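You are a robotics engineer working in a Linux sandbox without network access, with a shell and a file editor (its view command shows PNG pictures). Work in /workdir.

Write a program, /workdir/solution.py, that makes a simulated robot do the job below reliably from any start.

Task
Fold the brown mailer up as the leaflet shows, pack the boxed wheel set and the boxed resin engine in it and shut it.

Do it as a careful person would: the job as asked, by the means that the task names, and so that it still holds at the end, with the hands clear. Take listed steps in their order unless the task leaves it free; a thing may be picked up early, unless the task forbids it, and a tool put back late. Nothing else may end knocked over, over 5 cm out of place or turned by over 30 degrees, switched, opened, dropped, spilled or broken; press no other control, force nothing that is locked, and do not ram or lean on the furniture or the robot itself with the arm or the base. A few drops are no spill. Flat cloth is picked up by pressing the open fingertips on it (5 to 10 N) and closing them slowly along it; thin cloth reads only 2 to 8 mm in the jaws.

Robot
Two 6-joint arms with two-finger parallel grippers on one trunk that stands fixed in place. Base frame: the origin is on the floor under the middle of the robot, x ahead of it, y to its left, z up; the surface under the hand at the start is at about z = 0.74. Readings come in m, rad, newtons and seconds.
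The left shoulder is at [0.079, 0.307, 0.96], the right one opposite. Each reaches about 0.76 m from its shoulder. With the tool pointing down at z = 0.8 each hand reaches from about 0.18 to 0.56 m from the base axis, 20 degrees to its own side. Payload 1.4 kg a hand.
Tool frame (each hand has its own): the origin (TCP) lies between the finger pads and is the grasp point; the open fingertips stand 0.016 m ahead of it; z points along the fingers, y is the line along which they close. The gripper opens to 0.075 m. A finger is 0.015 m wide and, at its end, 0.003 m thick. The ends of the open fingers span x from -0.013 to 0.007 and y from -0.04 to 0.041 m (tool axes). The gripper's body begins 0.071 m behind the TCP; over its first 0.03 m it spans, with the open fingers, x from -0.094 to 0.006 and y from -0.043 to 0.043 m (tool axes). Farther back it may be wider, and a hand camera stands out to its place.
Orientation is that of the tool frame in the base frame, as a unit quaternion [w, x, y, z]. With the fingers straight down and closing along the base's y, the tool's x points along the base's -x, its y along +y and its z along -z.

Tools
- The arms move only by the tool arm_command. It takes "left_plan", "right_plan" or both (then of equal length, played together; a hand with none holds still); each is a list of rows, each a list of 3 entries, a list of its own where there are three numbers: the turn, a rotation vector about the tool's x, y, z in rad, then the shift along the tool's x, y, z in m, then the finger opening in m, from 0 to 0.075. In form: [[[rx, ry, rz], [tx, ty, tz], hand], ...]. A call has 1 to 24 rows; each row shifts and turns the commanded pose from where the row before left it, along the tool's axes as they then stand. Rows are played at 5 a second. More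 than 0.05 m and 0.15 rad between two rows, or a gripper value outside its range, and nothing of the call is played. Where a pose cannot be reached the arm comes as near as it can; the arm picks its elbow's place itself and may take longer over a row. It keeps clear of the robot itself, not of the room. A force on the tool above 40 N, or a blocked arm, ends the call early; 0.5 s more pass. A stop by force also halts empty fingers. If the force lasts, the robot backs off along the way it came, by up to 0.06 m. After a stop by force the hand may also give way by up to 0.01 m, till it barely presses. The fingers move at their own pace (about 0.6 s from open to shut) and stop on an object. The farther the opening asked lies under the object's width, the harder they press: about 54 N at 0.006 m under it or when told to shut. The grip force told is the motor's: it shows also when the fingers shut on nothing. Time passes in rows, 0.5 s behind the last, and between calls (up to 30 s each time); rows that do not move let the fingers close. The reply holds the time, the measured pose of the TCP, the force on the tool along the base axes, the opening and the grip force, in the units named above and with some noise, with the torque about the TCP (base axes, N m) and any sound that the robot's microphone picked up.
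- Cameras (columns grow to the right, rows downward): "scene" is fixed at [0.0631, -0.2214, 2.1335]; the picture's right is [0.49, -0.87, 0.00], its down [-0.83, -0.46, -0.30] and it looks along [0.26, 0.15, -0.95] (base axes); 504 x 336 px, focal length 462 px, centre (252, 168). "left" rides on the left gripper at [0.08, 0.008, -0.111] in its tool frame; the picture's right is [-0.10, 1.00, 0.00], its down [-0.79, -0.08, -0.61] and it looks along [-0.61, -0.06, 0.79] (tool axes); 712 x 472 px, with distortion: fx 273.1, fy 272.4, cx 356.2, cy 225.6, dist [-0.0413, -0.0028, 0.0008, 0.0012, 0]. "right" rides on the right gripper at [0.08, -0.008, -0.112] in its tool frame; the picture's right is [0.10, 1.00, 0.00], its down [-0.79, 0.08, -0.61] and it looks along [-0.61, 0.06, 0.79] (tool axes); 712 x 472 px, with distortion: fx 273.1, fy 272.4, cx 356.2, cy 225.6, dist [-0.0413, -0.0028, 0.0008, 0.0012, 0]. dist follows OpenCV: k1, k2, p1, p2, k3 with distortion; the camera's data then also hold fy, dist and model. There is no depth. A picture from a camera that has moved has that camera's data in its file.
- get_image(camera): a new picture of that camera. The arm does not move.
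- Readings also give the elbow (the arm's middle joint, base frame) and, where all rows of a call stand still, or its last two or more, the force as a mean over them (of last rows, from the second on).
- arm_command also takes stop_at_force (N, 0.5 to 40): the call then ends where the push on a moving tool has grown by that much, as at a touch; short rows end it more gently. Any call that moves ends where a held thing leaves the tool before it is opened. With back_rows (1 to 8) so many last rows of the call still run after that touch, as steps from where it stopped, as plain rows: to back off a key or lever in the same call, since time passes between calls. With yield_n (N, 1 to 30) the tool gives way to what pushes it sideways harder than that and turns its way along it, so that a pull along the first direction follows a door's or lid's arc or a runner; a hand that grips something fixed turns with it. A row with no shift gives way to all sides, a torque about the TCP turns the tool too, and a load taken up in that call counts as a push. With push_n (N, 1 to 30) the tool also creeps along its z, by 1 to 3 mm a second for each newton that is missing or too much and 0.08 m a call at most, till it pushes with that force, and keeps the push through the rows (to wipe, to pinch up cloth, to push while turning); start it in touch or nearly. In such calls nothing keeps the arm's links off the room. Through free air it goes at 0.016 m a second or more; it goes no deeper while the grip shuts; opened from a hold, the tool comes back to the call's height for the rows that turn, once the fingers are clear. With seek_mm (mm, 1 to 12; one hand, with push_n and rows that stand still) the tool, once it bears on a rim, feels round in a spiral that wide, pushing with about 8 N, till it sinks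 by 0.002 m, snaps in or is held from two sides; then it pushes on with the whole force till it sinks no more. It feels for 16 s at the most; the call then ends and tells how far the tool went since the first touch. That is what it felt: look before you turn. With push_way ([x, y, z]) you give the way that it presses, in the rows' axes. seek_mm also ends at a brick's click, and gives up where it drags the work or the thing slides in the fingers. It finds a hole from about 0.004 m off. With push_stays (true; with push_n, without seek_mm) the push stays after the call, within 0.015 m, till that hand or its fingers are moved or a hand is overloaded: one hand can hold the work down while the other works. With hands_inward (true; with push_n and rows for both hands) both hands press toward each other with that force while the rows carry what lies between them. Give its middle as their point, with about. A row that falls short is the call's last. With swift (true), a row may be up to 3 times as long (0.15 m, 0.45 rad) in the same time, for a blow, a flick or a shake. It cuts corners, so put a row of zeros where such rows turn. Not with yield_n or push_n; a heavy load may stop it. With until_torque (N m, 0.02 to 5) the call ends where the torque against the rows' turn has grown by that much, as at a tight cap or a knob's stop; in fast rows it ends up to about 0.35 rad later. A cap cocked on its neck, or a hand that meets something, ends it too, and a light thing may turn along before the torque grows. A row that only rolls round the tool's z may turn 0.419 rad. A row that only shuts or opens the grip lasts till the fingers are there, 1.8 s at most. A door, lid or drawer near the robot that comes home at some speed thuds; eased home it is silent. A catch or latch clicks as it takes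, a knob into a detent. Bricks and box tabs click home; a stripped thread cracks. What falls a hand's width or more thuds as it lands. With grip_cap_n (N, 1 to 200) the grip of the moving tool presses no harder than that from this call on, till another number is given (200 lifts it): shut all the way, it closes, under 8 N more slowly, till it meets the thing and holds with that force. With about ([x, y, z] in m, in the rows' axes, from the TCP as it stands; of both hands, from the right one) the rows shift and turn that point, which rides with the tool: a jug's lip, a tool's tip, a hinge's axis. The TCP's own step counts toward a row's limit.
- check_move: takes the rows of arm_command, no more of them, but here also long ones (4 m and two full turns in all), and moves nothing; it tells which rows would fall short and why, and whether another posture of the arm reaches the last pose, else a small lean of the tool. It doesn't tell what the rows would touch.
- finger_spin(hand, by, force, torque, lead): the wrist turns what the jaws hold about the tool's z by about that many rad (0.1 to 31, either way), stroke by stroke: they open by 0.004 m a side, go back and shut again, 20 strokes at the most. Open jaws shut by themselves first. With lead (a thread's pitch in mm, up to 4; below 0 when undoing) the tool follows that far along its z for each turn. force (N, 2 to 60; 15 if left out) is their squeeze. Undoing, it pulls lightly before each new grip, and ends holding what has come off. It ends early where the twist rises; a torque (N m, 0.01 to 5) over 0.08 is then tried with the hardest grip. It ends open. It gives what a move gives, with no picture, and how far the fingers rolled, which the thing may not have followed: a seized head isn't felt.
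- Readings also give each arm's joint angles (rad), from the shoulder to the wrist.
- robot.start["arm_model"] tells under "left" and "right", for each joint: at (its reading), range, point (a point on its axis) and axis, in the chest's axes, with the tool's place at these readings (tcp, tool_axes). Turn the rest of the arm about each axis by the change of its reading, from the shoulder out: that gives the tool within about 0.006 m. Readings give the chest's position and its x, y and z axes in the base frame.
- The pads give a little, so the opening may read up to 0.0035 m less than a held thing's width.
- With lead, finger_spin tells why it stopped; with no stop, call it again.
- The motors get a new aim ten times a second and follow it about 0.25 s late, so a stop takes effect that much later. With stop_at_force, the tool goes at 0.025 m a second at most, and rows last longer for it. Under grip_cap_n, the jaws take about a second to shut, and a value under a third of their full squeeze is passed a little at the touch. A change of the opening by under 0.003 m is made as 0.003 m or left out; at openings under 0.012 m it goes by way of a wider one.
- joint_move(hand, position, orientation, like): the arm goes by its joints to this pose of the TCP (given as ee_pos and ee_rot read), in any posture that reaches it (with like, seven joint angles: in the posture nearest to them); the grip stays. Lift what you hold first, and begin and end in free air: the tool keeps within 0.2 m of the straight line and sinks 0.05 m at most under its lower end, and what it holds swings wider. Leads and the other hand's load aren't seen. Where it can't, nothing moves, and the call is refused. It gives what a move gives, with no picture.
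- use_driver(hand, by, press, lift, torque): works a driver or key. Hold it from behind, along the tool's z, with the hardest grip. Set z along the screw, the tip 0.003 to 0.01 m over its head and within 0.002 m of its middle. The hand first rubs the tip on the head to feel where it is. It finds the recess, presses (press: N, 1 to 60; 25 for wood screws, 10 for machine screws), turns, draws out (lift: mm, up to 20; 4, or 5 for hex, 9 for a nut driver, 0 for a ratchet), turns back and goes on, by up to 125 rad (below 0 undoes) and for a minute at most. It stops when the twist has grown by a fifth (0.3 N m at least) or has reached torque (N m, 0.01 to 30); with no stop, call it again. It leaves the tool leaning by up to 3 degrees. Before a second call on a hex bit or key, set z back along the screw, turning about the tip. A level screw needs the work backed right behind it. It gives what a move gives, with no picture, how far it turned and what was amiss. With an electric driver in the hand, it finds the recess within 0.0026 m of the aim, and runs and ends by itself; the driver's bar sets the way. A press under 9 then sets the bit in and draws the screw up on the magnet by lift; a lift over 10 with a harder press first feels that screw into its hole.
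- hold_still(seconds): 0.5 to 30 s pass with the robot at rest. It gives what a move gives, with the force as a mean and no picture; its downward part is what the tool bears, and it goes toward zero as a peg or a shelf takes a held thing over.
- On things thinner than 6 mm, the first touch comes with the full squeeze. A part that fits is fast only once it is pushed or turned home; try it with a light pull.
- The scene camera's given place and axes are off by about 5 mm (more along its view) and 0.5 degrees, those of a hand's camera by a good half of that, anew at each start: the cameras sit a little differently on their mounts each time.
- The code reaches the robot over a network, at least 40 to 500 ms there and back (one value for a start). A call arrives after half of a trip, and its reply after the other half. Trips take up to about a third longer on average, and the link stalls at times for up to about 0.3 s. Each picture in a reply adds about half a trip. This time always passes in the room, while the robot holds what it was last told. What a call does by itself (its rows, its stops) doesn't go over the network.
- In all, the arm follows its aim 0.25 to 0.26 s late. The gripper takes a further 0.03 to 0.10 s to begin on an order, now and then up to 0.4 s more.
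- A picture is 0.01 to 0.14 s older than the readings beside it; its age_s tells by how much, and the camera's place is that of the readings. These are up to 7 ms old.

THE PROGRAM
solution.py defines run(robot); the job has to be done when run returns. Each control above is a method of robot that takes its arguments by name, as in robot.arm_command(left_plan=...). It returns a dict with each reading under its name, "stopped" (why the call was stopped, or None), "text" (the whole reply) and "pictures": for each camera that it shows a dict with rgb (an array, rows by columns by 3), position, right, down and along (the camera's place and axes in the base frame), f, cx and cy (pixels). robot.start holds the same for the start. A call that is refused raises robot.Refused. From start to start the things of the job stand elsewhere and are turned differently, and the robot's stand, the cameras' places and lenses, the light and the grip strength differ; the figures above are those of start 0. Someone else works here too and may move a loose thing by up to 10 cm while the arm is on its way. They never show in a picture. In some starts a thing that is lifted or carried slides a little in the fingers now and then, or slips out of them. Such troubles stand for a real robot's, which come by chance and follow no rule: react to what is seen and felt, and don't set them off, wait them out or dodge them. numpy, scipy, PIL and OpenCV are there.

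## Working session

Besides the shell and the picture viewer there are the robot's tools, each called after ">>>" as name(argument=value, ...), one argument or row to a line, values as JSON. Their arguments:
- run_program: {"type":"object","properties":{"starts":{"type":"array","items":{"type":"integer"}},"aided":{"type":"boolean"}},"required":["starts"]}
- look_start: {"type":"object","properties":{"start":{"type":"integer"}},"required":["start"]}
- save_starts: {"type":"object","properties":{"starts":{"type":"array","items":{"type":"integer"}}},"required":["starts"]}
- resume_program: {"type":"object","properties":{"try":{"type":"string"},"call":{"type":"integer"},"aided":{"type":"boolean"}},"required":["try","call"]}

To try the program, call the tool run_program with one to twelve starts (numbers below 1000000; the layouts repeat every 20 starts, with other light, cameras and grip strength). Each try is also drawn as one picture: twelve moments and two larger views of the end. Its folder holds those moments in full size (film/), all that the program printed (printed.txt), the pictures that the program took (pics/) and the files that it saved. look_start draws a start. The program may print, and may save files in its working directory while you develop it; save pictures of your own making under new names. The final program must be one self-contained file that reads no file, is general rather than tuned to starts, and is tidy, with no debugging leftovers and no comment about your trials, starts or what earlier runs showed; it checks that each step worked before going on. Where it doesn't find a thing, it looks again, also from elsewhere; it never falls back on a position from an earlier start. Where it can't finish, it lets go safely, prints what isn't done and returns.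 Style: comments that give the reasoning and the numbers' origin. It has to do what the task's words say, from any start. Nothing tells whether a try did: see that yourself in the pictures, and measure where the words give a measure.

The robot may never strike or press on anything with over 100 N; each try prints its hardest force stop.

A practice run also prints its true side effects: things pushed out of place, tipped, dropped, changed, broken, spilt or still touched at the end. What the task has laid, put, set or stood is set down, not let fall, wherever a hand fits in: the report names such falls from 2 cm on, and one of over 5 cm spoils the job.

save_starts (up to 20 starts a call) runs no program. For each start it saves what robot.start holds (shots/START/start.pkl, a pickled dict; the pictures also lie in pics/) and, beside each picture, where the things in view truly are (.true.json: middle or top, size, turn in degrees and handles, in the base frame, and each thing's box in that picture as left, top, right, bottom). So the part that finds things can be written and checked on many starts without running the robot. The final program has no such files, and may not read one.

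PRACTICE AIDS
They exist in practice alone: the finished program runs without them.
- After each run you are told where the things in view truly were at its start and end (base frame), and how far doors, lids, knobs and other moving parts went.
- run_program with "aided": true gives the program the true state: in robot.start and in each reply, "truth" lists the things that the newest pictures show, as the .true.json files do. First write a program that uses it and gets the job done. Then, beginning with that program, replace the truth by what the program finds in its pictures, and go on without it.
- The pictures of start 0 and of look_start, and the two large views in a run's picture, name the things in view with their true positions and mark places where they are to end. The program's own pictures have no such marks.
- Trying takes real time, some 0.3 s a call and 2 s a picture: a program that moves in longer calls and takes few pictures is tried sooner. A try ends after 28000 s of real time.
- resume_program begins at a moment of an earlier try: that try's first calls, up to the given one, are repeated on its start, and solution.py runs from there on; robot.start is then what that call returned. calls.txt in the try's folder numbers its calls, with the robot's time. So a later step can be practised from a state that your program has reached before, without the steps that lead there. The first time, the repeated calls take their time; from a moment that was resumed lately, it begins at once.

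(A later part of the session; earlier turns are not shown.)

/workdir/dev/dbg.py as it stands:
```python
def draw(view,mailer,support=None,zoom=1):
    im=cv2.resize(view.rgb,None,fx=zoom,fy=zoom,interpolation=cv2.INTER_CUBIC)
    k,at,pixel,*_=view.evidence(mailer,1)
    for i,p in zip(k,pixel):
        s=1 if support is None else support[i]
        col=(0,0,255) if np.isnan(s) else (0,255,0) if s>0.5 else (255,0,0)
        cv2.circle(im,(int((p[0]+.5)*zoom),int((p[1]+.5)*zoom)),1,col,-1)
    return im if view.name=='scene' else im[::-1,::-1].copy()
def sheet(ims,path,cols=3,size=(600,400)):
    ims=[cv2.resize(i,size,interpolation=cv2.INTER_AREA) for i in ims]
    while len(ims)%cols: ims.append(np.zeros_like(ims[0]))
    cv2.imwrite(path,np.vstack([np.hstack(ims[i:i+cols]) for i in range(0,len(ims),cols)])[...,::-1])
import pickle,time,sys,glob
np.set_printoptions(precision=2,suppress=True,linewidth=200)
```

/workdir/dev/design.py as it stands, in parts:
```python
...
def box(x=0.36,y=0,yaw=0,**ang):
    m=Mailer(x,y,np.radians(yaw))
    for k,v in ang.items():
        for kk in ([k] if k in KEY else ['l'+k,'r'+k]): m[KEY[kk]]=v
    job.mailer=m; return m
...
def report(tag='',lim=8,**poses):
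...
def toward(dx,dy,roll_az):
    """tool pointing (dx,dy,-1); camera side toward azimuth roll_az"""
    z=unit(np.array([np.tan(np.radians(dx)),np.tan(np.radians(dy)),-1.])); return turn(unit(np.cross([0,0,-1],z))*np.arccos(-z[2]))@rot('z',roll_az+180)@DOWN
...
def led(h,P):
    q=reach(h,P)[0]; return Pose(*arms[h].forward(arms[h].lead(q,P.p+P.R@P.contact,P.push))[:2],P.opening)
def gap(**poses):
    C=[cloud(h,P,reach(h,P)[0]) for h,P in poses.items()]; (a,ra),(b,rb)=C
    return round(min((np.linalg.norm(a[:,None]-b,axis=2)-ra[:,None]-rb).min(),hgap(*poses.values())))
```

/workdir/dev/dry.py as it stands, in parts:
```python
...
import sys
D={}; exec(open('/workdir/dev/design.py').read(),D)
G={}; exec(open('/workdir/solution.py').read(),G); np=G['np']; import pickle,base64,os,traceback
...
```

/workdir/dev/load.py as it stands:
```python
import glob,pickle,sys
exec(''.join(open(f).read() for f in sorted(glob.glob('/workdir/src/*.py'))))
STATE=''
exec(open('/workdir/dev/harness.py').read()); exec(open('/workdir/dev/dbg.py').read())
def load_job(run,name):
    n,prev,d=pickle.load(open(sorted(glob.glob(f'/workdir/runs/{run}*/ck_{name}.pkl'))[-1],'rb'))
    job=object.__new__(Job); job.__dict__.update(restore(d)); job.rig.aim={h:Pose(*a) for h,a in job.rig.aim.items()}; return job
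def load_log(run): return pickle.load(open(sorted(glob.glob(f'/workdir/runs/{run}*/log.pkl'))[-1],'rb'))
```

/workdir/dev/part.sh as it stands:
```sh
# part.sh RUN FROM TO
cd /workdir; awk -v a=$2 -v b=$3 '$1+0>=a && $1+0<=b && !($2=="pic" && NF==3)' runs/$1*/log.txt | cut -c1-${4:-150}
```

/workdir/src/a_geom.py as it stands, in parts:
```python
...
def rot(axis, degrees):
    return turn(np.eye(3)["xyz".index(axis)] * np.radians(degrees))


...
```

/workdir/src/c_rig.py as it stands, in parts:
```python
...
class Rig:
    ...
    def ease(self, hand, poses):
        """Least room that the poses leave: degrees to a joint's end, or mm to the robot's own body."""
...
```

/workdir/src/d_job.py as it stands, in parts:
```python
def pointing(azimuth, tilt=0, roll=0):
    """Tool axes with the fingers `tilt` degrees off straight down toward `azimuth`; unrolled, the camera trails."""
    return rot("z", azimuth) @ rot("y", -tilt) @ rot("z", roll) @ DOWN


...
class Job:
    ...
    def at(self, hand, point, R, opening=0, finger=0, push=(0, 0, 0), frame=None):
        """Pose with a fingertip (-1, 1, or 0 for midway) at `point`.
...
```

```bash
cd /workdir; python3 dev/steps.py 090
```

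```text
00:49:07
== 090_start23
84 raise an ear back t=144: (359,-10,1,-2,0)lbe74
128 raise back t=247: [{'stopped': 'stopped in row 24 (left hand): the arm was blocked (hand  133] !a move ended early: stopped in row 24 (left hand): the arm was blocked (hand on so (326,32,0,-1,0)B32 lbe60
156 lift left side t=300: (369,5,1,0,0)li32
174 lift right side t=341: (369,1,1,1,0)ri29
192 raise front t=382: (367,1,0,0,0)
217 raise front t=436: (365,1,0,0,0)F44
263 raise front t=547: (347,-8,26,-1,26)F72
297 fold left front ear t=615: (373,-3,1,-1,0)F78 lfe65
311 fold right front ear t=652: (373,-4,1,-1,0)rfe66
334 stand back up t=702: (383,-2,0,1,0)B78 lw-16 ri14
352 fold right back ear t=754: (383,-2,1,1,0)rbe65
375 raise right side t=802: [short 381] (396,-1,0,1,0)F69 B66 rfe70 rbe68 ro50 ri20
400 raise left side t=848: [short 406] (400,-6,0,-1,0)lo38
425 bend right side in t=895: (400,-6,0,-1,0)F63 B60 ro55 ri29
436 roll left side ears t=924: (400,-7,0,-1,0)lfe92 lbe92 lo91 lt10 li63 (401,-9,0,-1,0)F80 rfe77 ro48 [lost 459] (401,-14,2,0,1)B90 L-4 lt57 li122 rfe73 rbe85 ro37 (401,7,0,0,0)B76 lfe76 lbe75 lo48 lt36 li72 rbe71 ro42
490 roll left side ears t=1039: (401,-1,0,0,0)F72 B70 lfe81 lbe80 lo68 rbe66 (402,-5,0,1,0)F76 B66 lbe76 lo63 [lost 513] (413,-27,0,-3,0)F80 B88 lfe90 lbe90 lo90 li125 rbe84 (409,-10,0,-5,0)B75 lfe77 lbe75 lo50 li74 rbe71
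544 roll left side ears t=1153: (410,-18,0,-4,0)F74 B70 lfe81 lbe80 lo67 rfe69 rbe67 (412,-25,0,-3,0)B65 lbe74 lo60 [lost 567] (418,-46,0,-8,0)B77 lbe78 lo55 rbe73 (418,-46,0,-8,0)lo50 lt33 END ', 'raise Failure(what)')] Failure('roll the left side over the ears')
== 090_start28
74 raise an ear back t=124: (279,-13,1,5,0)lbe74
120 raise back t=224: !a pose is out of reach (281,-6,1,2,0)
126 raise back t=234: !a pose is out of reach (281,-6,1,2,0)
132 raise back t=245: !a pose is out of reach (281,-6,1,2,0) END tar'), ('step', 'raise Failure(what)')] Failure('raise the back wall')
== 090_start35
75 raise an ear back t=116: (322,-20,0,-1,0)lbe69
114 raise back t=200: (322,-21,0,0,0)B36 lbe60
135 lift left side t=240: (361,-10,1,-1,0)li32
153 lift right side t=279: (360,-10,1,-1,0)ri30
171 raise front t=319: [short 174] (381,-12,1,-1,0)F70
212 fold left front ear t=404: (381,-13,1,-1,0)lfe65
226 fold right front ear t=439: (381,-13,1,-1,0)rfe65
249 stand back up t=486: (392,-6,0,-1,0)B78 lw-13 ri14
267 fold right back ear t=535: (393,-6,1,-1,0)rbe65
281 raise right side t=568: (398,3,0,3,0)ri26
295 raise right side t=603: (397,3,0,2,0)F64 B67 ro47 ri20
309 raise left side t=638: [short 315] (401,-7,0,-1,0)lo31 li40
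334 raise left side t=682: [short 340] (401,-7,0,-1,0)lo36
359 bend right side in t=724: (401,-7,0,-1,0)F58 B59 rfe69 rbe71 ro56 ri26
370 roll left side ears t=752: (401,-9,0,-1,0)lfe90 lbe90 lo90 lt9 li69 (402,-9,0,-1,0)F72 ro49 !the inner wall jams (395,-33,0,3,0)B75 lfe70 lbe75 lo48 lt15 rbe75
402 roll left side ears t=816: (396,-40,0,3,0)F64 B70 lfe81 lbe83 lo73 li82 rbe71 (397,-43,0,4,0)F70 B65 !the inner wall jams (410,-97,0,0,0)B79 lfe70 lbe75 lo48 li70 rbe75
434 roll left side ears t=879: (410,-101,0,0,0)F65 B71 lfe85 lbe86 lo80 lt5 li89 rbe71 (412,-104,0,1,0)F70 B65 !the inner wall jams (413,-152,0,7,0)B76 lfe70 lbe75 lo49 lt12 li71 rbe79 END ', 'raise Failure(what)')] Failure('roll the left side over the ears')
== 090_start36
82 raise an ear back t=143: (349,-3,1,-1,0)lbe79
112 raise back t=211: (348,-6,1,-1,0)
124 raise back t=239: [{'stopped': 'stopped in row 24 (left hand): the arm was blocked (hand  129] !a move ended early: stopped in row 24 (left hand): the arm was blocked (hand on so (348,-7,1,-1,0)
134 raise back t=263: [{'stopped': 'stopped in row 24 (left hand): the arm was blocked (hand  139] !a move ended early: stopped in row 24 (left hand): the arm was blocked (hand on so (347,-10,1,-1,0) END tar'), ('step', 'raise Failure(what)')] Failure('raise the back wall')
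```

```bash
cd /workdir; ls -ld --time-style=full-iso runs/090*/log.txt runs/090*/solution.py runs/090*/film.png| awk '{print $7,$9}' | cut -c1-8,19-; sh dev/part.sh 090_start36 113 121; echo; sh dev/part.sh 090_start23 129 136 260; echo; sh dev/part.sh 090_start23 194 228 110
```

```text
00:00:00 runs/090_start23/film.png
00:48:35 runs/090_start23/log.txt
00:18:45 runs/090_start23/solution.py
00:00:00 runs/090_start28/film.png
00:24:22 runs/090_start28/log.txt
00:18:45 runs/090_start28/solution.py
00:00:00 runs/090_start35/film.png
00:41:09 runs/090_start35/log.txt
00:18:45 runs/090_start35/solution.py
00:00:00 runs/090_start36/film.png
00:24:41 runs/090_start36/log.txt
00:18:44 runs/090_start36/solution.py
113  R -47,418,183 F-0.0,-0.0,0.4  
114  L 93,102,63|93,136,43 F0.2,0.0,-0.1 g40/0  
115  L 87,85,50|87,119,29 F-1.1,-0.3,-2.5 g40/0 lbe=97 
116  L 84,103,33 F-0.2,0.1,-1.0 M=(349,-4,1,-1,0) lbe=79 
117  L 32,125,16 F3.9,-7.0,-4.6  
118  L 32,125,16 F3.9,-7.0,-4.6  
119  L 58,109,32 F-0.0,0.3,0.6  
120  L 53,95,36|61,122,24 F-0.1,0.4,0.8 g30/0 M=(348,-6,1,-1,0) lbe=82 
121  L 44,115,122|53,142,110 F0.0,-0.1,-0.4 g30/0 lbe=79 

129  R -42,412,183 F-0.1,-0.1,0.6  
130  L 94,102,65|94,137,45 F-0.4,-0.1,-0.4 g40/0  
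131  L 81,88,33|80,123,13 F0.6,0.8,1.4 g40/0  
132  L 82,104,27 F0.4,0.7,0.5 g2/59 M=(360,-10,2,-2,1) lbe=60 
133  L 45,120,30 F2.7,-4.3,-5.2 g2/59 M=(356,-6,3,-1,1) lbe=31 lo=1 B=72 lfe=1 F=1 {'stopped': 'stopped in row 24 (left hand): the arm was blocked (hand on something outside); the commanded pose is now the measured one'}
134  L 37,115,33|52,125,28 F-0.2,0.2,-0.4 g18/1 R -47,407,183|-38,420,183 F0.2,-0.2,0.1 g16/0 M=(348,-6,0,0,0) lbe=44 lo=0 B=38 L=-2 
135  L 15,156,91|30,166,86 F-0.3,0.5,0.3 g18/0 R -54,411,272|-45,425,272 F-0.0,-0.4,0.3 g16/0 M=(326,32,0,-1,0) lbe=60 B=32 F=0 
136  L -63,145,197 F-0.7,-0.0,1.7 R -60,146,199 F0.1,0.2,0.7  

194  R -124,55,13|-49,55,15 F0.2,0.2,0.0 g75/0  
195  R -129,57,-2|-54,57,-1 F0.4,-0.4,-15.7 g75/0 M=(369,1,0,1,0) 
196  R -125,58,-2|-54,58,-1 F0.5,-0.8,-16.2 g70/9  
197  R -124,58,2|-54,58,-0 F0.8,-0.7,-16.5 g70/6 F=4 
198  R -88,57,43|-49,57,2 F-0.4,-0.5,-14.1 g57/0 M=(368,1,0,1,0) F=0 
199  R -126,55,3|-54,55,2 F1.2,-0.8,-8.4 g72/0  
200  R -125,55,74|-52,56,73 F0.2,-0.5,-1.0 g73/0  
201  R -121,55,13|-49,55,15 F0.5,0.3,-0.3 g73/0  
202  R -125,56,0|-51,58,0 F1.4,-1.1,-18.1 g75/0 M=(368,1,1,0,0) B=28 
203  R -120,56,1|-57,57,0 F1.7,-1.1,-18.4 g63/4 M=(369,1,1,1,0) 
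204  R -113,57,1|-59,58,-0 F2.0,-1.4,-19.1 g55/2 M=(368,1,1,0,0) 
205  R -106,57,0|-60,58,-0 F1.9,-1.2,-18.6 g46/0  
206  R -100,57,0|-61,58,0 F1.7,-1.2,-18.8 g39/2  
207  R -92,57,1|-62,58,0 F1.9,-1.1,-18.7 g30/1  
208  R -78,57,1|-64,57,0 F2.0,-1.0,-18.6 g15/1 M=(367,1,1,0,0) 
209  R -67,58,0 F2.1,-1.3,-18.7 g2/0  
210  R -66,58,0 F1.9,-0.7,-17.8  
211  R -61,58,1 F2.9,1.0,-12.6 M=(367,1,0,0,0) B=26 
212  R -62,58,1 F2.9,0.9,-12.6  
213  R -140,58,7|-66,58,1 F4.3,-2.0,-13.8 g74/0 M=(367,1,1,0,0) 
214  R -139,56,78|-65,56,72 F0.2,0.3,-0.2 g75/0 M=(367,1,0,0,0) 
215  L -59,144,201 F0.0,0.1,-0.3 R -62,145,200 F-0.3,-0.2,-0.3  
218  L -57,420,183 F-0.1,-0.2,0.4  
219  R -125,55,12|-50,55,15 F0.3,-0.5,-0.5 g75/0  
220  R -128,58,-2|-53,58,-0 F0.1,-0.5,-15.7 g75/0  
221  R -123,59,-2|-53,58,-1 F0.4,-0.9,-16.0 g70/6  
222  R -123,59,2|-53,58,-0 F0.6,-0.9,-16.3 g70/5 F=4 
223  R -91,57,45|-52,58,2 F-0.1,-0.4,-14.2 g58/0 F=7 
224  R -130,57,4|-56,56,1 F2.0,-1.0,-9.6 g75/0  
225  R -130,56,74|-55,55,72 F-0.0,0.2,0.1 g75/0  
226  R -121,55,12|-46,55,14 F-0.1,0.2,0.8 g75/0  
227  R -125,58,-2|-50,58,-1 F0.3,-0.6,-16.0 g75/0  
228  R -122,59,-2|-49,58,-1 F0.8,-1.0,-16.8 g73/7  
```

```bash
cd /workdir; sh dev/part.sh 090_start23 440 486 135 | grep -v "14[0-9],\(19\|20\)"; echo; sh dev/part.sh 090_start35 374 398 135 | grep -v "14[0-9],\(19\|20\)"
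```

```text
440  L -6,188,77|-6,227,18 F-0.3,0.3,0.1 g70/0  
441  L -2,61,82|-1,95,38 F1.1,-1.9,-2.2 g55/0 lt=10 li=62 lo=92 lfe=94 lbe=94 rbe=68 
442  R -13,43,131|-13,73,131 F-0.0,-0.4,-0.2 g30/0 li=63 lbe=93 
446  R -56,91,89|-65,116,84 F-0.0,0.3,0.5 g27/0 M=(400,-8,0,-1,0) lfe=91 lbe=91 ro=54 
447  R -42,89,46|-50,114,42 F-0.0,0.0,0.5 g27/0 rfe=68 lo=90 lbe=90 ro=48 ri=26 rbe=66 
448  R -46,102,43 F-0.3,0.3,1.4 g2/59 M=(400,-9,0,-1,0) rfe=71 lfe=90 
449  R -27,91,33 F0.3,-0.0,-4.3 g2/59 rfe=91 F=90 
450  R -27,78,33|-27,104,33 F0.1,0.1,-0.0 g26/0 rfe=79 F=82 
451  R -22,78,113|-21,104,114 F0.1,-0.0,-0.4 g26/0 rfe=77 F=80 
455  R 24,105,89|34,129,84 F-0.1,0.4,0.7 g26/0 M=(401,-10,0,-1,0) 
456  R 40,94,50|49,118,45 F-0.1,-0.2,-0.2 g26/0 li=62 rt=0 ro=44 rfe=75 F=79 
457  R 45,104,48 F-0.1,0.1,0.1 g2/59 M=(401,-10,1,-1,0) 
458  R 20,90,35 F0.5,0.1,-5.3 g2/58 M=(401,-10,0,-1,0) rbe=89 B~89 
459  L 3,74,49|3,90,42 F1.3,-1.7,-4.5 g17/6 M=(401,-13,1,-1,0) lt=28 li=126 rbe=91 {'stopped': 'stopped in row 10 (left hand): the held
460  L 3,74,48|3,90,41 F0.9,-1.4,-3.8 g17/6 R 20,92,35 F-0.3,-0.2,-4.9 g2/59 M=(401,-13,0,-1,0) 
461  L 2,80,43|3,90,41 F-0.9,-0.3,-3.5 g11/41 lt=47 li=124 rfe=76 
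462  R 17,79,32|17,104,32 F-0.3,0.3,0.5 g26/0 M=(400,-12,10,-1,6) lt=54 rbe=84 ro=34 rfe=72 B=90 
463  R 5,79,96|5,104,96 F-1.6,0.5,1.9 g26/0 M=(400,-12,12,-1,7) lt=56 li=123 rfe=73 rbe=85 ro=37 
464  L 2,82,42|2,90,42 F-0.6,-0.2,-3.7 g8/49 M=(401,-14,2,0,1) 
468  R -5,-32,80|-5,-21,69 F-0.3,1.3,1.1 g15/0 rfe=74 
469  R -4,-77,21|-4,-67,9 F0.7,-1.2,-0.9 g15/0 M=(403,-13,1,1,1) lt=58 L=-3 
470  R -6,-78,13|-6,-68,2 F0.1,-0.0,-9.9 g15/0 M=(404,-12,1,1,0) 
471  R -6,-87,23|-6,-68,2 F0.3,-0.0,-10.2 g28/0 M=(404,-12,0,1,0) L=-4 
472  L -24,89,84 F-0.1,0.0,0.3 li=120 lt=59 L=-2 
473  L -27,89,66 F0.3,-0.1,-10.1 li=119 lt=60 
474  R -5,-87,26|-6,-65,2 F1.1,-2.3,-11.8 g32/0 M=(404,-11,0,1,0) lt=61 F=82 L=-1 rbe=84 
475  L -48,86,33 F-2.6,4.7,-6.9 M=(403,-9,3,1,2) li=111 lt=66 B=89 rfe=75 ro=38 
476  R -6,-89,27|-6,-67,3 F1.1,-1.6,-11.5 g32/0  
477  L -50,87,31 F-3.0,4.9,-9.5 M=(403,-9,4,1,2) li=110 lt=67 
478  R -7,-92,29|-7,-68,3 F1.2,-1.1,-10.9 g35/0 M=(403,-7,3,1,2) li=112 lt=68 
479  L -47,89,39 F-0.5,3.5,5.5 M=(402,-4,0,1,0) li=113 lt=62 B=88 rbe=83 
480  R -7,-91,28|-8,-68,2 F1.0,-0.9,-10.5 g35/0 M=(402,-4,0,0,0) ro=39 
481  L -52,89,31 F-2.5,4.8,-7.8 li=111 lt=64 
482  R -7,-91,28|-7,-68,2 F0.9,-0.8,-10.4 g35/0 li=110 lt=65 
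483  L -57,90,26 F-3.1,5.4,-10.5 M=(402,-4,1,0,0) li=109 lt=66 
484  L -55,89,28 F-2.5,5.1,-7.4  
485  L -55,89,86 F-0.2,0.3,1.0 M=(402,-3,0,0,0) 
486  R -5,-76,15|-5,-68,6 F0.5,-0.2,-0.2 g12/0 M=(401,2,1,0,0) li=103 lo=89 lfe=89 lbe=89 lt=52 B=82 rbe=76 

374  L -5,190,77|-5,228,19 F1.1,-1.8,-1.3 g69/0  
375  L -0,62,80|1,96,37 F0.3,-1.1,-1.9 g55/0 lt=8 li=68 lo=92 lfe=93 lbe=93 
376  R -17,44,126|-17,74,126 F0.1,-0.0,-0.1 g30/0 M=(401,-8,0,-1,0) li=69 lo=91 lfe=91 lbe=91 rt=1 
380  R -64,91,89|-72,116,84 F0.1,0.0,0.0 g27/0 lo=89 lfe=89 lbe=89 B=60 
381  R -48,89,46|-56,114,41 F0.2,-0.0,0.5 g27/0 M=(401,-10,0,0,0) ro=49 ri=24 
382  R -52,102,44 F0.3,0.2,0.3 g2/52 M=(402,-9,0,-1,0) rfe=70 lo=90 rbe=70 
383  R -29,93,31 F0.6,0.1,-3.5 g2/53 rfe=91 lfe=90 F=90 
384  R -31,81,30|-31,108,30 F0.3,0.0,0.7 g26/0 rfe=76 lfe=89 F=75 
385  R -26,79,111|-25,105,111 F0.3,-0.1,-0.1 g26/0 lo=89 rfe=72 F=72 
389  R 26,102,91|34,126,87 F0.3,-0.0,-0.0 g26/0  
390  R 39,90,51|47,114,47 F0.1,0.1,-0.5 g26/0 M=(402,-10,0,-1,0) 
391  R 45,103,49 F-0.2,-0.5,-0.4 g2/54 M=(402,-9,1,0,0) lt=8 rbe=72 lo=90 lfe=90 lbe=90 
392  R 18,90,37 F2.7,-0.5,-7.9 g2/53 M=(403,-9,0,1,0) li=68 rbe=91 B~91 
393  L 4,73,52|4,93,44 F1.6,-1.4,-6.1 g21/47 M=(403,-13,0,1,0) lt=19 li=120 rbe=92 lw=-14 
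394  L 4,74,50|4,93,46 F0.9,-0.2,-6.8 g20/47 lt=28 li=117 lfe=89 lw=-13 
395  R 19,79,37|19,105,37 F0.2,-0.3,-0.3 g26/0 rbe=81 B~83 
396  R 4,79,100|4,105,100 F0.0,0.0,-0.0 g26/0 ro=48 
397  L 4,74,48|4,92,47 F0.6,0.6,-6.2 g18/39 M=(404,-14,0,1,0) lt=35 li=116 rfe=73 rbe=80 
398  L 8,62,51|8,96,49 F-0.2,0.4,-0.3 g34/1 R 4,70,102|4,112,102 F0.5,0.1,-0.7 g42/0 M=(404,-13,0,1,0) lt=25 li=104 lo=88 lbe=89 rbe=79
```

```bash
cd /workdir; cat > dev/strokes.py <<'EOF'
exec(open('/workdir/dev/load.py').read())
for d in sorted(glob.glob(f'/workdir/runs/{sys.argv[1]}*')):
    L=[e for e in pickle.load(open(d+'/log.pkl','rb')) if 'cmd' in e]; steps=[(int(l.split()[1]),l) for l in open(d+'/log.txt') if l.startswith('STEP')]+[(9999,'')]
    for (a,l),(b,_) in zip(steps,steps[1:]):
        k,h=('lbe','left') if 'an ear' in l else ('F','right') if 'raise the front' in l else ('li','left') if 'left side off' in l else ('ri','right') if 'right side off' in l else (None,None)
        if not k: continue
        E=[e for e in L if a<e['n']<=b]; o=''
        up=lambda e:abs(e['aim'][h][1][2,1])>0.3
        for e0,e1,e2 in zip(E,E[1:],E[2:]):
            if up(e2) and not up(e1): o+=' | g%.0f/%.0f %d>%d g%.0f/%.0f'%(e0['r'][h+'_grip_width']*1000,e0['r'][h+'_grasp_force'],e1['true'].get(k,0),e2['true'].get(k,0),e2['r'][h+'_grip_width']*1000,e2['r'][h+'_grasp_force'])
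        print(d[-2:],k,o)
EOF
python3 dev/strokes.py 090; cat > dev/d1.py <<'EOF'
exec(open('/workdir/dev/design.py').read())
box(x=0.40,B=88,F=88,lo=90,lt=57,li=123,ro=40,ri=22,fe=85,be=85)
prop=at('right',(-3,-68,4),rot('x',-48)@pointing(0,24),32,1,(0,0,-10))
for x,dx,dy,cam,op in((-24,20,1,190,1),(-10,8,-8,135,8),(-10,5,-10,110,8),(-10,0,-10,90,8),(-10,0,-15,90,8),(-10,6,-14,112,8),(-10,10,-10,135,8),(-20,6,-14,112,8)):
    P=at('left',(x,91,68),toward(dx,dy,cam),op,0,(0,0,-27)); report((x,dx,dy,cam),lim=6,left=P); print('   gap',gap(left=P,right=prop),gap(left=led('left',P),right=led('right',prop)),'ease',round(rig.ease('left',[P,P._replace(p=P.p+[0,0,.02],push=np.zeros(3))])))
EOF
python3 dev/d1.py
```

```text
23 lbe  | g61/7 4>0 g49/0 | g62/8 4>9 g52/0 | g60/8 13>59 g48/2 | g60/7 27>72 g47/0 | g11/6 93>129 g5/10
23 li  | g66/12 2>50 g56/8 | g60/8 21>69 g54/8
23 ri  | g66/11 3>50 g57/7 | g63/7 21>69 g54/7
23 F  | g70/9 4>0 g57/0 | g2/0 0>0 g0/45
23 F  | g70/6 4>7 g58/0 | g73/7 11>54 g61/0 | g70/10 26>73 g58/0 | g71/12 36>78 g59/0 | g71/12 39>79 g59/0 | g71/11 36>80 g59/0
23 F  | g64/7 44>85 g50/0 | g12/7 90>136 g3/24
28 lbe  | g60/11 4>7 g47/0 | g59/7 12>60 g48/7 | g56/9 26>76 g43/8 | g4/9 95>130 g6/11
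35 lbe  | g63/12 4>50 g49/2 | g56/7 22>70 g46/8 | g50/6 34>85 g39/6 | g3/18 93>119 g12/11
35 li  | g67/8 2>50 g56/12 | g62/6 21>70 g52/9
35 ri  | g66/12 3>50 g57/10 | g62/7 21>69 g51/8
35 F  | g68/10 4>8 g55/0 | g73/11 12>54 g59/4 | g62/8 27>74 g54/8 | g3/20 92>124 g8/7
36 lbe  | g60/10 4>51 g48/9 | g56/9 21>71 g44/9 | g4/11 94>137 g3/9
(-24, 20, 1, 190) |L j4:60 lfe:4(f-1@-5) lo:1(f+1@-2) lt:-2(f-1@1) li:-2(f-1@1)
   gap 14 59 ease 27
(-10, 8, -8, 135) |L j4:49 L:-6(palm@91) T:-6(palm@91) lo:1(f-1@-3) lt:-2(f-1@0) li:-2(f-1@0) lw:2(palm@84)
   gap 10 24 ease 46
(-10, 5, -10, 110) |L j4:48 L:4(palm@87) T:5(palm@87) lo:1(f-1@-3) lt:-1(f-1@0) li:-1(f-1@0)
   gap 11 28 ease 45
(-10, 0, -10, 90) |L j4:44 lo:2(f+1@-3) lt:-1(f+1@-0) li:-1(f+1@-0)
   gap 12 28 ease 40
(-10, 0, -15, 90) |L j4:47 lo:1(f+1@-3) lt:-1(f+1@-1) li:-1(f+1@-1)
   gap 13 38 ease 43
(-10, 6, -14, 112) |L j4:53 L:4(palm@82) T:4(palm@82) lo:1(f-1@-2) lt:-1(f-1@-0) li:-1(f-1@-0)
   gap 11 36 ease 48
(-10, 10, -10, 135) |L j4:54 L:-2(palm@88) T:-2(palm@88) lo:1(f-1@-2) lt:-2(f-1@1) li:-2(f-1@1) lw:5(palm@80)
   gap 11 25 ease 49
(-20, 6, -14, 112) |L j4:54 lfe:5(f-1@-6) lo:1(f-1@-2) lt:-1(f-1@-0) li:-1(f-1@-0)
   gap 10 37 ease 45
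```

```bash
cd /workdir && wc src/* && cat src/c_rig.py src/d_job.py
```

```text
  282  1576 11436 src/a_geom.py
  241  1753 13014 src/b_vision.py
  185  1240 10020 src/c_rig.py
  113   681  5618 src/d_job.py
  304  1820 16333 src/e_fold.py
   72   398  3606 src/f_pack.py
  104   650  5789 src/g_lid.py
 1301  8118 65816 total
# --------------------------------------------------------------------------- moving

class Trouble(Exception):
    """A move did not work; the step may be tried again."""


class Failure(Exception):
    """A step did not work in spite of new tries."""


class Pose(NamedTuple):
    """TCP, tool axes and opening of a hand, and the force (N) to push with at `contact` (tool frame)."""
    p: np.ndarray
    R: np.ndarray
    opening: float
    push: np.ndarray = np.zeros(3)
    contact: np.ndarray = np.zeros(3)

    def toward(self, other, share):
        """Part of the way to another pose, with the contact point going in a straight line."""
        p, _, opening, push, contact = (a + share * (b - a) for a, b in zip(self, other))
        R = self.R @ turn(share * rotvec(self.R.T @ other.R))
        return Pose(p + (self.R + share * (other.R - self.R) - R) @ contact, R, opening, push, contact)

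    def rows_to(self, other, step):
        return max(np.linalg.norm(other.p - self.p) / step, abs(other.opening - self.opening) / (2 * step),
                   np.linalg.norm(rotvec(self.R.T @ other.R)) / min(0.13, 10 * step),
                   np.linalg.norm(other.push - self.push) / min(4, 700 * step))


class Rig:
    """The two arms, moved by their true poses in the base frame."""

    # Corners of the hand in the tool frame: fingertips, palm and camera.
    OUTLINE = np.array([(x, s * y, z) for s in (-1, 1) for x, y, z in
                        ((4, 40, 16), (6, 55, -71), (-94, 55, -71), (105, 22, -102), (105, 22, -138))]) * MM

    def __init__(self, robot):
        self.robot, self.reading = robot, robot.start
        chest = np.array(robot.start["chest position"])
        self.arms = {h: Arm(robot.start["arm_model"][h], chest) for h in HANDS}
        self.calibration = Calibration(self.arms)
        self.command = {h: read_pose(robot.start, h) for h in HANDS}
        self.aim = {h: Pose(*self.command[h], OPEN) for h in HANDS}
        self.slack = {h: np.zeros(6) for h in HANDS}
        self.carrying = False

    def joints(self, hand):
        return np.array(self.reading[hand + "_joint angles"])[Arm.JOINTS]

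    def pose(self, hand):
        p, R = read_pose(self.reading, hand)
        shift, twist = self.calibration.error(hand, self.joints(hand))
        return Pose(p + shift, twist @ R, self.reading[hand + "_grip_width"])

    def force(self, hand):
        """The force with which the contact point pushes, from how far the soft joints are bent."""
        arm, (p, R) = self.arms[hand], read_pose(self.reading, hand)
        q = arm.inverse(p, R, self.joints(hand))[0]
        bent = arm.inverse(*self.command[hand], q)[0] - q - self.slack[hand]
        return np.linalg.lstsq((arm.jacobian(q, p + R @ self.aim[hand].contact)[:3] / Arm.STIFFNESS).T, bent, rcond=None)[0]

    def look(self, camera):
        picture = self.robot.get_image(camera=camera)["pictures"][camera]
        if camera == "scene":
            return View(camera, picture)
        return View(camera, picture, self.joints(camera), read_pose(self.reading, camera))

    def ease(self, hand, poses):
        """Least room that the poses leave: degrees to a joint's end, or mm to the robot's own body."""
        arm, q, least = self.arms[hand], np.array([0, 0.2, 1.6, 1.3, 1.57, 0]), np.inf
        for p, R, opening, push, contact in poses:
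            q, miss = arm.inverse(p, R, arm.inverse(p, R, q)[0])
            led = arm.lead(q, p + R @ contact, push)
            p, R, _, _ = arm.forward(led)
            ends = np.degrees(np.minimum(led - arm.limits[:, 0], arm.limits[:, 1] - led)) - [0, 0, 20, 0, 10, 0]
            x, _, z = (p + self.OUTLINE @ R.T).T
            body = np.where(z > 0.88, np.hypot(np.maximum(x - 0.15, 0), z - 0.88), x - 0.15) - 0.015
            least = min(least, ends.min() - 3 * miss / MM, body.min() / MM)
        return least

    def solve(self, hand, pose, q):
        """The joint angles near q that truly put the hand at a pose, and by how much (m) they miss it."""
        for _ in range(2):
            shift, twist = self.calibration.error(hand, q)
            q, miss = self.arms[hand].inverse(pose.p - shift, twist.T @ pose.R, q)
        return q, miss

    def reaches(self, hand, pose):
        return self.solve(hand, pose, self.joints(hand))[1] < 0.002

    def plan(self, paths, step):
        """Commanded poses, row by row, that lead each hand through its poses; None if out of reach."""
        rows = {h: [] for h in paths}
        q, last = {h: self.joints(h) for h in paths}, dict(self.aim)
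        slack = dict(self.slack)
        for goals in zip(*paths.values()):
            goals = dict(zip(paths, goals))
            count = 1 + int(max(last[h].rows_to(goal, step) for h, goal in goals.items()))
            for (h, goal), i in itertools.product(goals.items(), range(count)):
                p, R, opening, push, contact = last[h].toward(goal, (i + 1) / count)
                before = q[h]
                for _ in range(2):
                    shift, twist = self.calibration.error(h, q[h])
                    q[h], miss = self.arms[h].inverse(p - shift, twist.T @ R, q[h])
                # Fast rows are in free air, where the nearest pose will do.
                if miss > (0.03 if step > 0.014 else 0.01):
                    return None
                if rows[h]:
                    slack[h] = np.clip(slack[h] + 2 * (q[h] - before), -Arm.DRAG, Arm.DRAG)
                led = self.arms[h].lead(q[h] + slack[h], p - shift + R @ contact, push)
                rows[h].append(Pose(*self.arms[h].forward(led)[:2], opening))
            last.update(goals)
        self.slack = slack
        return rows

    def move(self, step=0.03, rest=0, squeeze=None, **paths):
        """Lead the named hands through a pose or a list of poses, by at most `step` m a row."""
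        paths = {h: path if isinstance(path, list) else [path] for h, path in paths.items()}
        longest = max(map(len, paths.values()))
        paths = {h: path + path[-1:] * (longest - len(path)) for h, path in paths.items()}
        poses = self.plan(paths, step)
        if poses is None:
            raise Trouble("a pose is out of reach")
        self.aim.update({h: path[-1] for h, path in paths.items()})
        self.play({h: rows + rows[-1:] * rest for h, rows in poses.items()}, squeeze)
        if step >= 0.02:
            for hand in paths:
                self.trim(hand)

    def trim(self, hand):
        """Rows are relative, so the command is known only by reckoning; in free air the readings correct it."""
        arm, reckoned = self.arms[hand], Pose(*self.command[hand], 0)
        q = arm.inverse(*read_pose(self.reading, hand), self.joints(hand))[0]
        seen = Pose(*arm.forward(q + self.slack[hand])[:2], 0)
        if np.linalg.norm(seen.p - reckoned.p) < 0.02:
            self.command[hand] = reckoned.toward(seen, 0.4)[:2]

    def sweep(self, most, step=0.01, **paths):
        """Move against a load: each leg pushes with the force felt on the last one, up to `most` N."""
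        for goals in zip(*paths.values()):
            forces = {h: self.force(h) for h in paths}
            self.move(step, **{h: goal._replace(push=goal.push + forces[h] * min(1, most / (np.linalg.norm(forces[h]) + 1e-9)))
                               for h, goal in zip(paths, goals)})

    def play(self, poses, squeeze):
        """Send commanded poses, 24 to a call."""
        options = {"grip_cap_n": squeeze} if squeeze else {}
        while any(poses.values()):
            # After a stop the command starts again at the measured pose, so the way back may need several rows.
            now = {h: Pose(*self.command[h], poses[h][0].opening) for h in poses}
            count = int(max(now[h].rows_to(poses[h][0], 0.04) for h in poses))
            poses = {h: [now[h].toward(rows[0], (i + 1) / (count + 1)) for i in range(count)] + rows
                     for h, rows in poses.items()}
            plans = {h + "_plan": [self.row(h, *pose[:3]) for pose in rows[:24]] for h, rows in poses.items()}
            self.reading, options = self.robot.arm_command(**plans, **options), {}
            stop = self.reading["stopped"]
            short = {key.split()[0]: why for key, why in self.reading.items() if "out of reach" in key}
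            played = int(re.search(r"\d+", stop or max(short.values(), default="24")).group())
            if stop:
                held = {h: Pose(*self.command[h], self.aim[h].opening) for h in HANDS}
                self.command = {h: read_pose(self.reading, h) for h in HANDS}
                # Card that swings between the fingers counts as a lost thing; that is no reason to give up.
                if "held thing left" not in stop or self.carrying:
                    raise Trouble(f"a move ended early: {stop}")
                length = max(map(len, poses.values()))
                poses, played = {h: poses.get(h, [held[h]] * length) for h in HANDS}, played - 1
            elif short:
                # The call ends at a row that falls short, and the command stays where the arm got to.
                for h, rows in poses.items():
                    before, after = ([now[h]] + rows)[played - 1:played + 1]
                    shift, angle = map(float, re.search(r"by (\S+) m and (\S+) rad", short.get(h, "by 0 m and 0 rad")).groups())
                    missing = max(shift / (np.linalg.norm(after.p - before.p) + 1e-6),
                                  angle / (np.linalg.norm(rotvec(before.R.T @ after.R)) + 1e-6))
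                    self.command[h] = after.toward(before, min(missing, 1))[:2]
                if played <= count:
                    raise Trouble(f"a move fell short: {max(short.values())}")
            poses = {h: rows[played:] for h, rows in poses.items()}

    def row(self, hand, p, R, opening):
        p0, R0 = self.command[hand]
        self.command[hand] = p, R
        return [rotvec(R0.T @ R).tolist(), (R0.T @ (p - p0)).tolist(), float(np.clip(opening, 0, OPEN))]


def pointing(azimuth, tilt=0, roll=0):
    """Tool axes with the fingers `tilt` degrees off straight down toward `azimuth`; unrolled, the camera trails."""
    return rot("z", azimuth) @ rot("y", -tilt) @ rot("z", roll) @ DOWN


def toward(dx, dy, camera):
    """Tool axes with the fingers slanting by dx and dy degrees toward x and y, and the camera at azimuth `camera`."""
    z = unit(np.array([*np.tan(np.radians([dx, dy])), -1]))
    return turn(unit(np.cross([0, 0, -1], z)) * np.arccos(-z[2])) @ rot("z", camera + 180) @ DOWN


def edgewise(azimuth, camera):
    """Tool axes with the fingers in a panel's plane toward `azimuth`, the camera to their left (1) or right (-1)."""
    return pointing(azimuth, 90, -90 * camera)


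class Job:
    def __init__(self, robot):
        self.rig = Rig(robot)
        self.mailer = None
        self.seen = {}

    def at(self, hand, point, R, opening=0, finger=0, push=(0, 0, 0), frame=None):
        """Pose with a fingertip (-1, 1, or 0 for midway) at `point`.

        All is in mm and the mailer's frame, written for the left hand and mirrored for the right."""
        mirror, frame = np.array([1, SIDE[hand], 1]), frame or self.mailer
        axes = frame.axes * mirror
        R, tip = axes @ R * mirror, np.array([4, finger * opening / 2, 16]) * mirror * MM
        return Pose(frame.origin + axes @ point * MM - R @ tip, R, opening * MM, axes @ push, tip)

    def on(self, hand, panel, point, R, opening=0, finger=0, push=(0, 0, 0), **folds):
        """As `at`, for a place on the flat blank that is carried along by `panel` as the creases stand, or as `folds` say."""
        shape = self.mailer.folded(hand, **folds)
        carry, origin = (part[NAMES.index(panel_name(hand, panel))] for part in shape.frames())
        carry = carry @ shape.axes.T
        flat = self.at(hand, point, R, opening, finger, push)
        return flat._replace(p=origin + carry @ (flat.p - shape.origin), R=carry @ flat.R)

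    def place(self, hand, panel, point, **folds):
        """Where a place on the flat blank gets to, in the terms of `at`."""
        pose = self.on(hand, panel, point, DOWN, **folds)
        return (pose.p + pose.R @ pose.contact - self.mailer.origin) @ self.mailer.axes * [1, SIDE[hand], 1] / MM

    def park(self, hand, opening=0):
        return Pose(np.array([0.3, SIDE[hand] * 0.42, 0.94]), rot("z", -SIDE[hand] * 30) @ rot("y", -10) @ DOWN, opening)

    def calibrate(self):
        rig, cal = self.rig, self.rig.calibration
        rig.move(**{h: Pose(np.array([0.3, SIDE[h] * 0.2, 0.95]), rot("z", -SIDE[h] * 60) @ DOWN, OPEN) for h in HANDS})
        views = [rig.look(h) for h in HANDS]
        mounted = {v.name: cal.learn_mount(v) for v in views}
        rig.move(**{h: self.park(h) for h in HANDS})
        views.append(rig.look("scene"))
        found = sorted(((search_blank(v), v) for v in views), key=lambda f: -f[0][0])
        blank = Mailer(*found[0][0][1:])
        def learn(view):
            support, cal.x, cal.cov = cal.match(view, blank)
            self.mailer = blank.moved(np.r_[cal.x[cal.PLACE], np.zeros(16)])
            LOG(view.name, int(np.nansum(support)), np.isfinite(support).sum(), self.mailer.state[:3] * [1000, 1000, 57.3])
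        for _, view in found:
            learn(view)
        for h in HANDS:
            for point, azimuth, tilt, roll in (((40, 140, 90), -90, 35, 0), ((30, 40, 150), -50, 15, 0), ((30, 0, 90), -30, 30, 50),
                                               ((60, 0, 70), -50, 5, 0), ((0, 0, 80), -60, 30, -70), ((20, 100, 60), -70, 5, -30)):
                try:
                    rig.move(**{h: self.at(h, point, pointing(azimuth, tilt, roll), 0 if mounted[h] else 75)})
                except Trouble:
                    LOG('skip', h, point)
                    continue
                view = rig.look(h)
                mounted[h] = mounted[h] or cal.learn_mount(view)
                learn(view)
            rig.move(**{h: self.park(h)})
        LOG(mounted)

    def lookout(self, hand):
        """A pose from which a hand's camera sees the mailer past the shut fingers."""
        if self.mailer["left inner"] > 70 and self.mailer["right inner"] > 70 and self.mailer["right top"] > 75:
            return self.at(hand, (-50, 210, 240), pointing(-62, 40))
        return self.at(hand, (-60, 145, 200), pointing(-56, 16))

    def survey(self, *hands):
        """Look at the mailer with the given hands, or both, and update its place and folds."""
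        hands = hands or HANDS
        self.glide(**{h: self.lookout(h) for h in hands})
        self.track([self.rig.look(h) for h in HANDS])

    def aside(self, hand):
        self.glide(**{hand: self.park(hand)})

    def let_go(self):
        rig = self.rig
        rig.aim = {h: rig.pose(h) for h in HANDS}
        rig.move(step=0.01, squeeze=200, **{h: pose._replace(opening=min(OPEN, pose.opening + 0.016)) for h, pose in rig.aim.items()})
        rig.move(step=0.015, **{h: pose._replace(p=pose.p - 0.05 * pose.R[:, 2] + [0, 0, 0.04]) for h, pose in rig.aim.items()})

    def step(self, what, done, action, *arguments, ahead=None, tries=3):
        """Do something until the pictures show that it is done."""
        for _ in range(tries):
            if done():
                return
            if ahead:
                self.centre(*ahead)
            self.note(what)
            try:
                action(*arguments)
            except Trouble as trouble:
                LOG('TROUBLE', trouble)
                self.let_go()
            self.survey()
        if not done():
            raise Failure(what)
```

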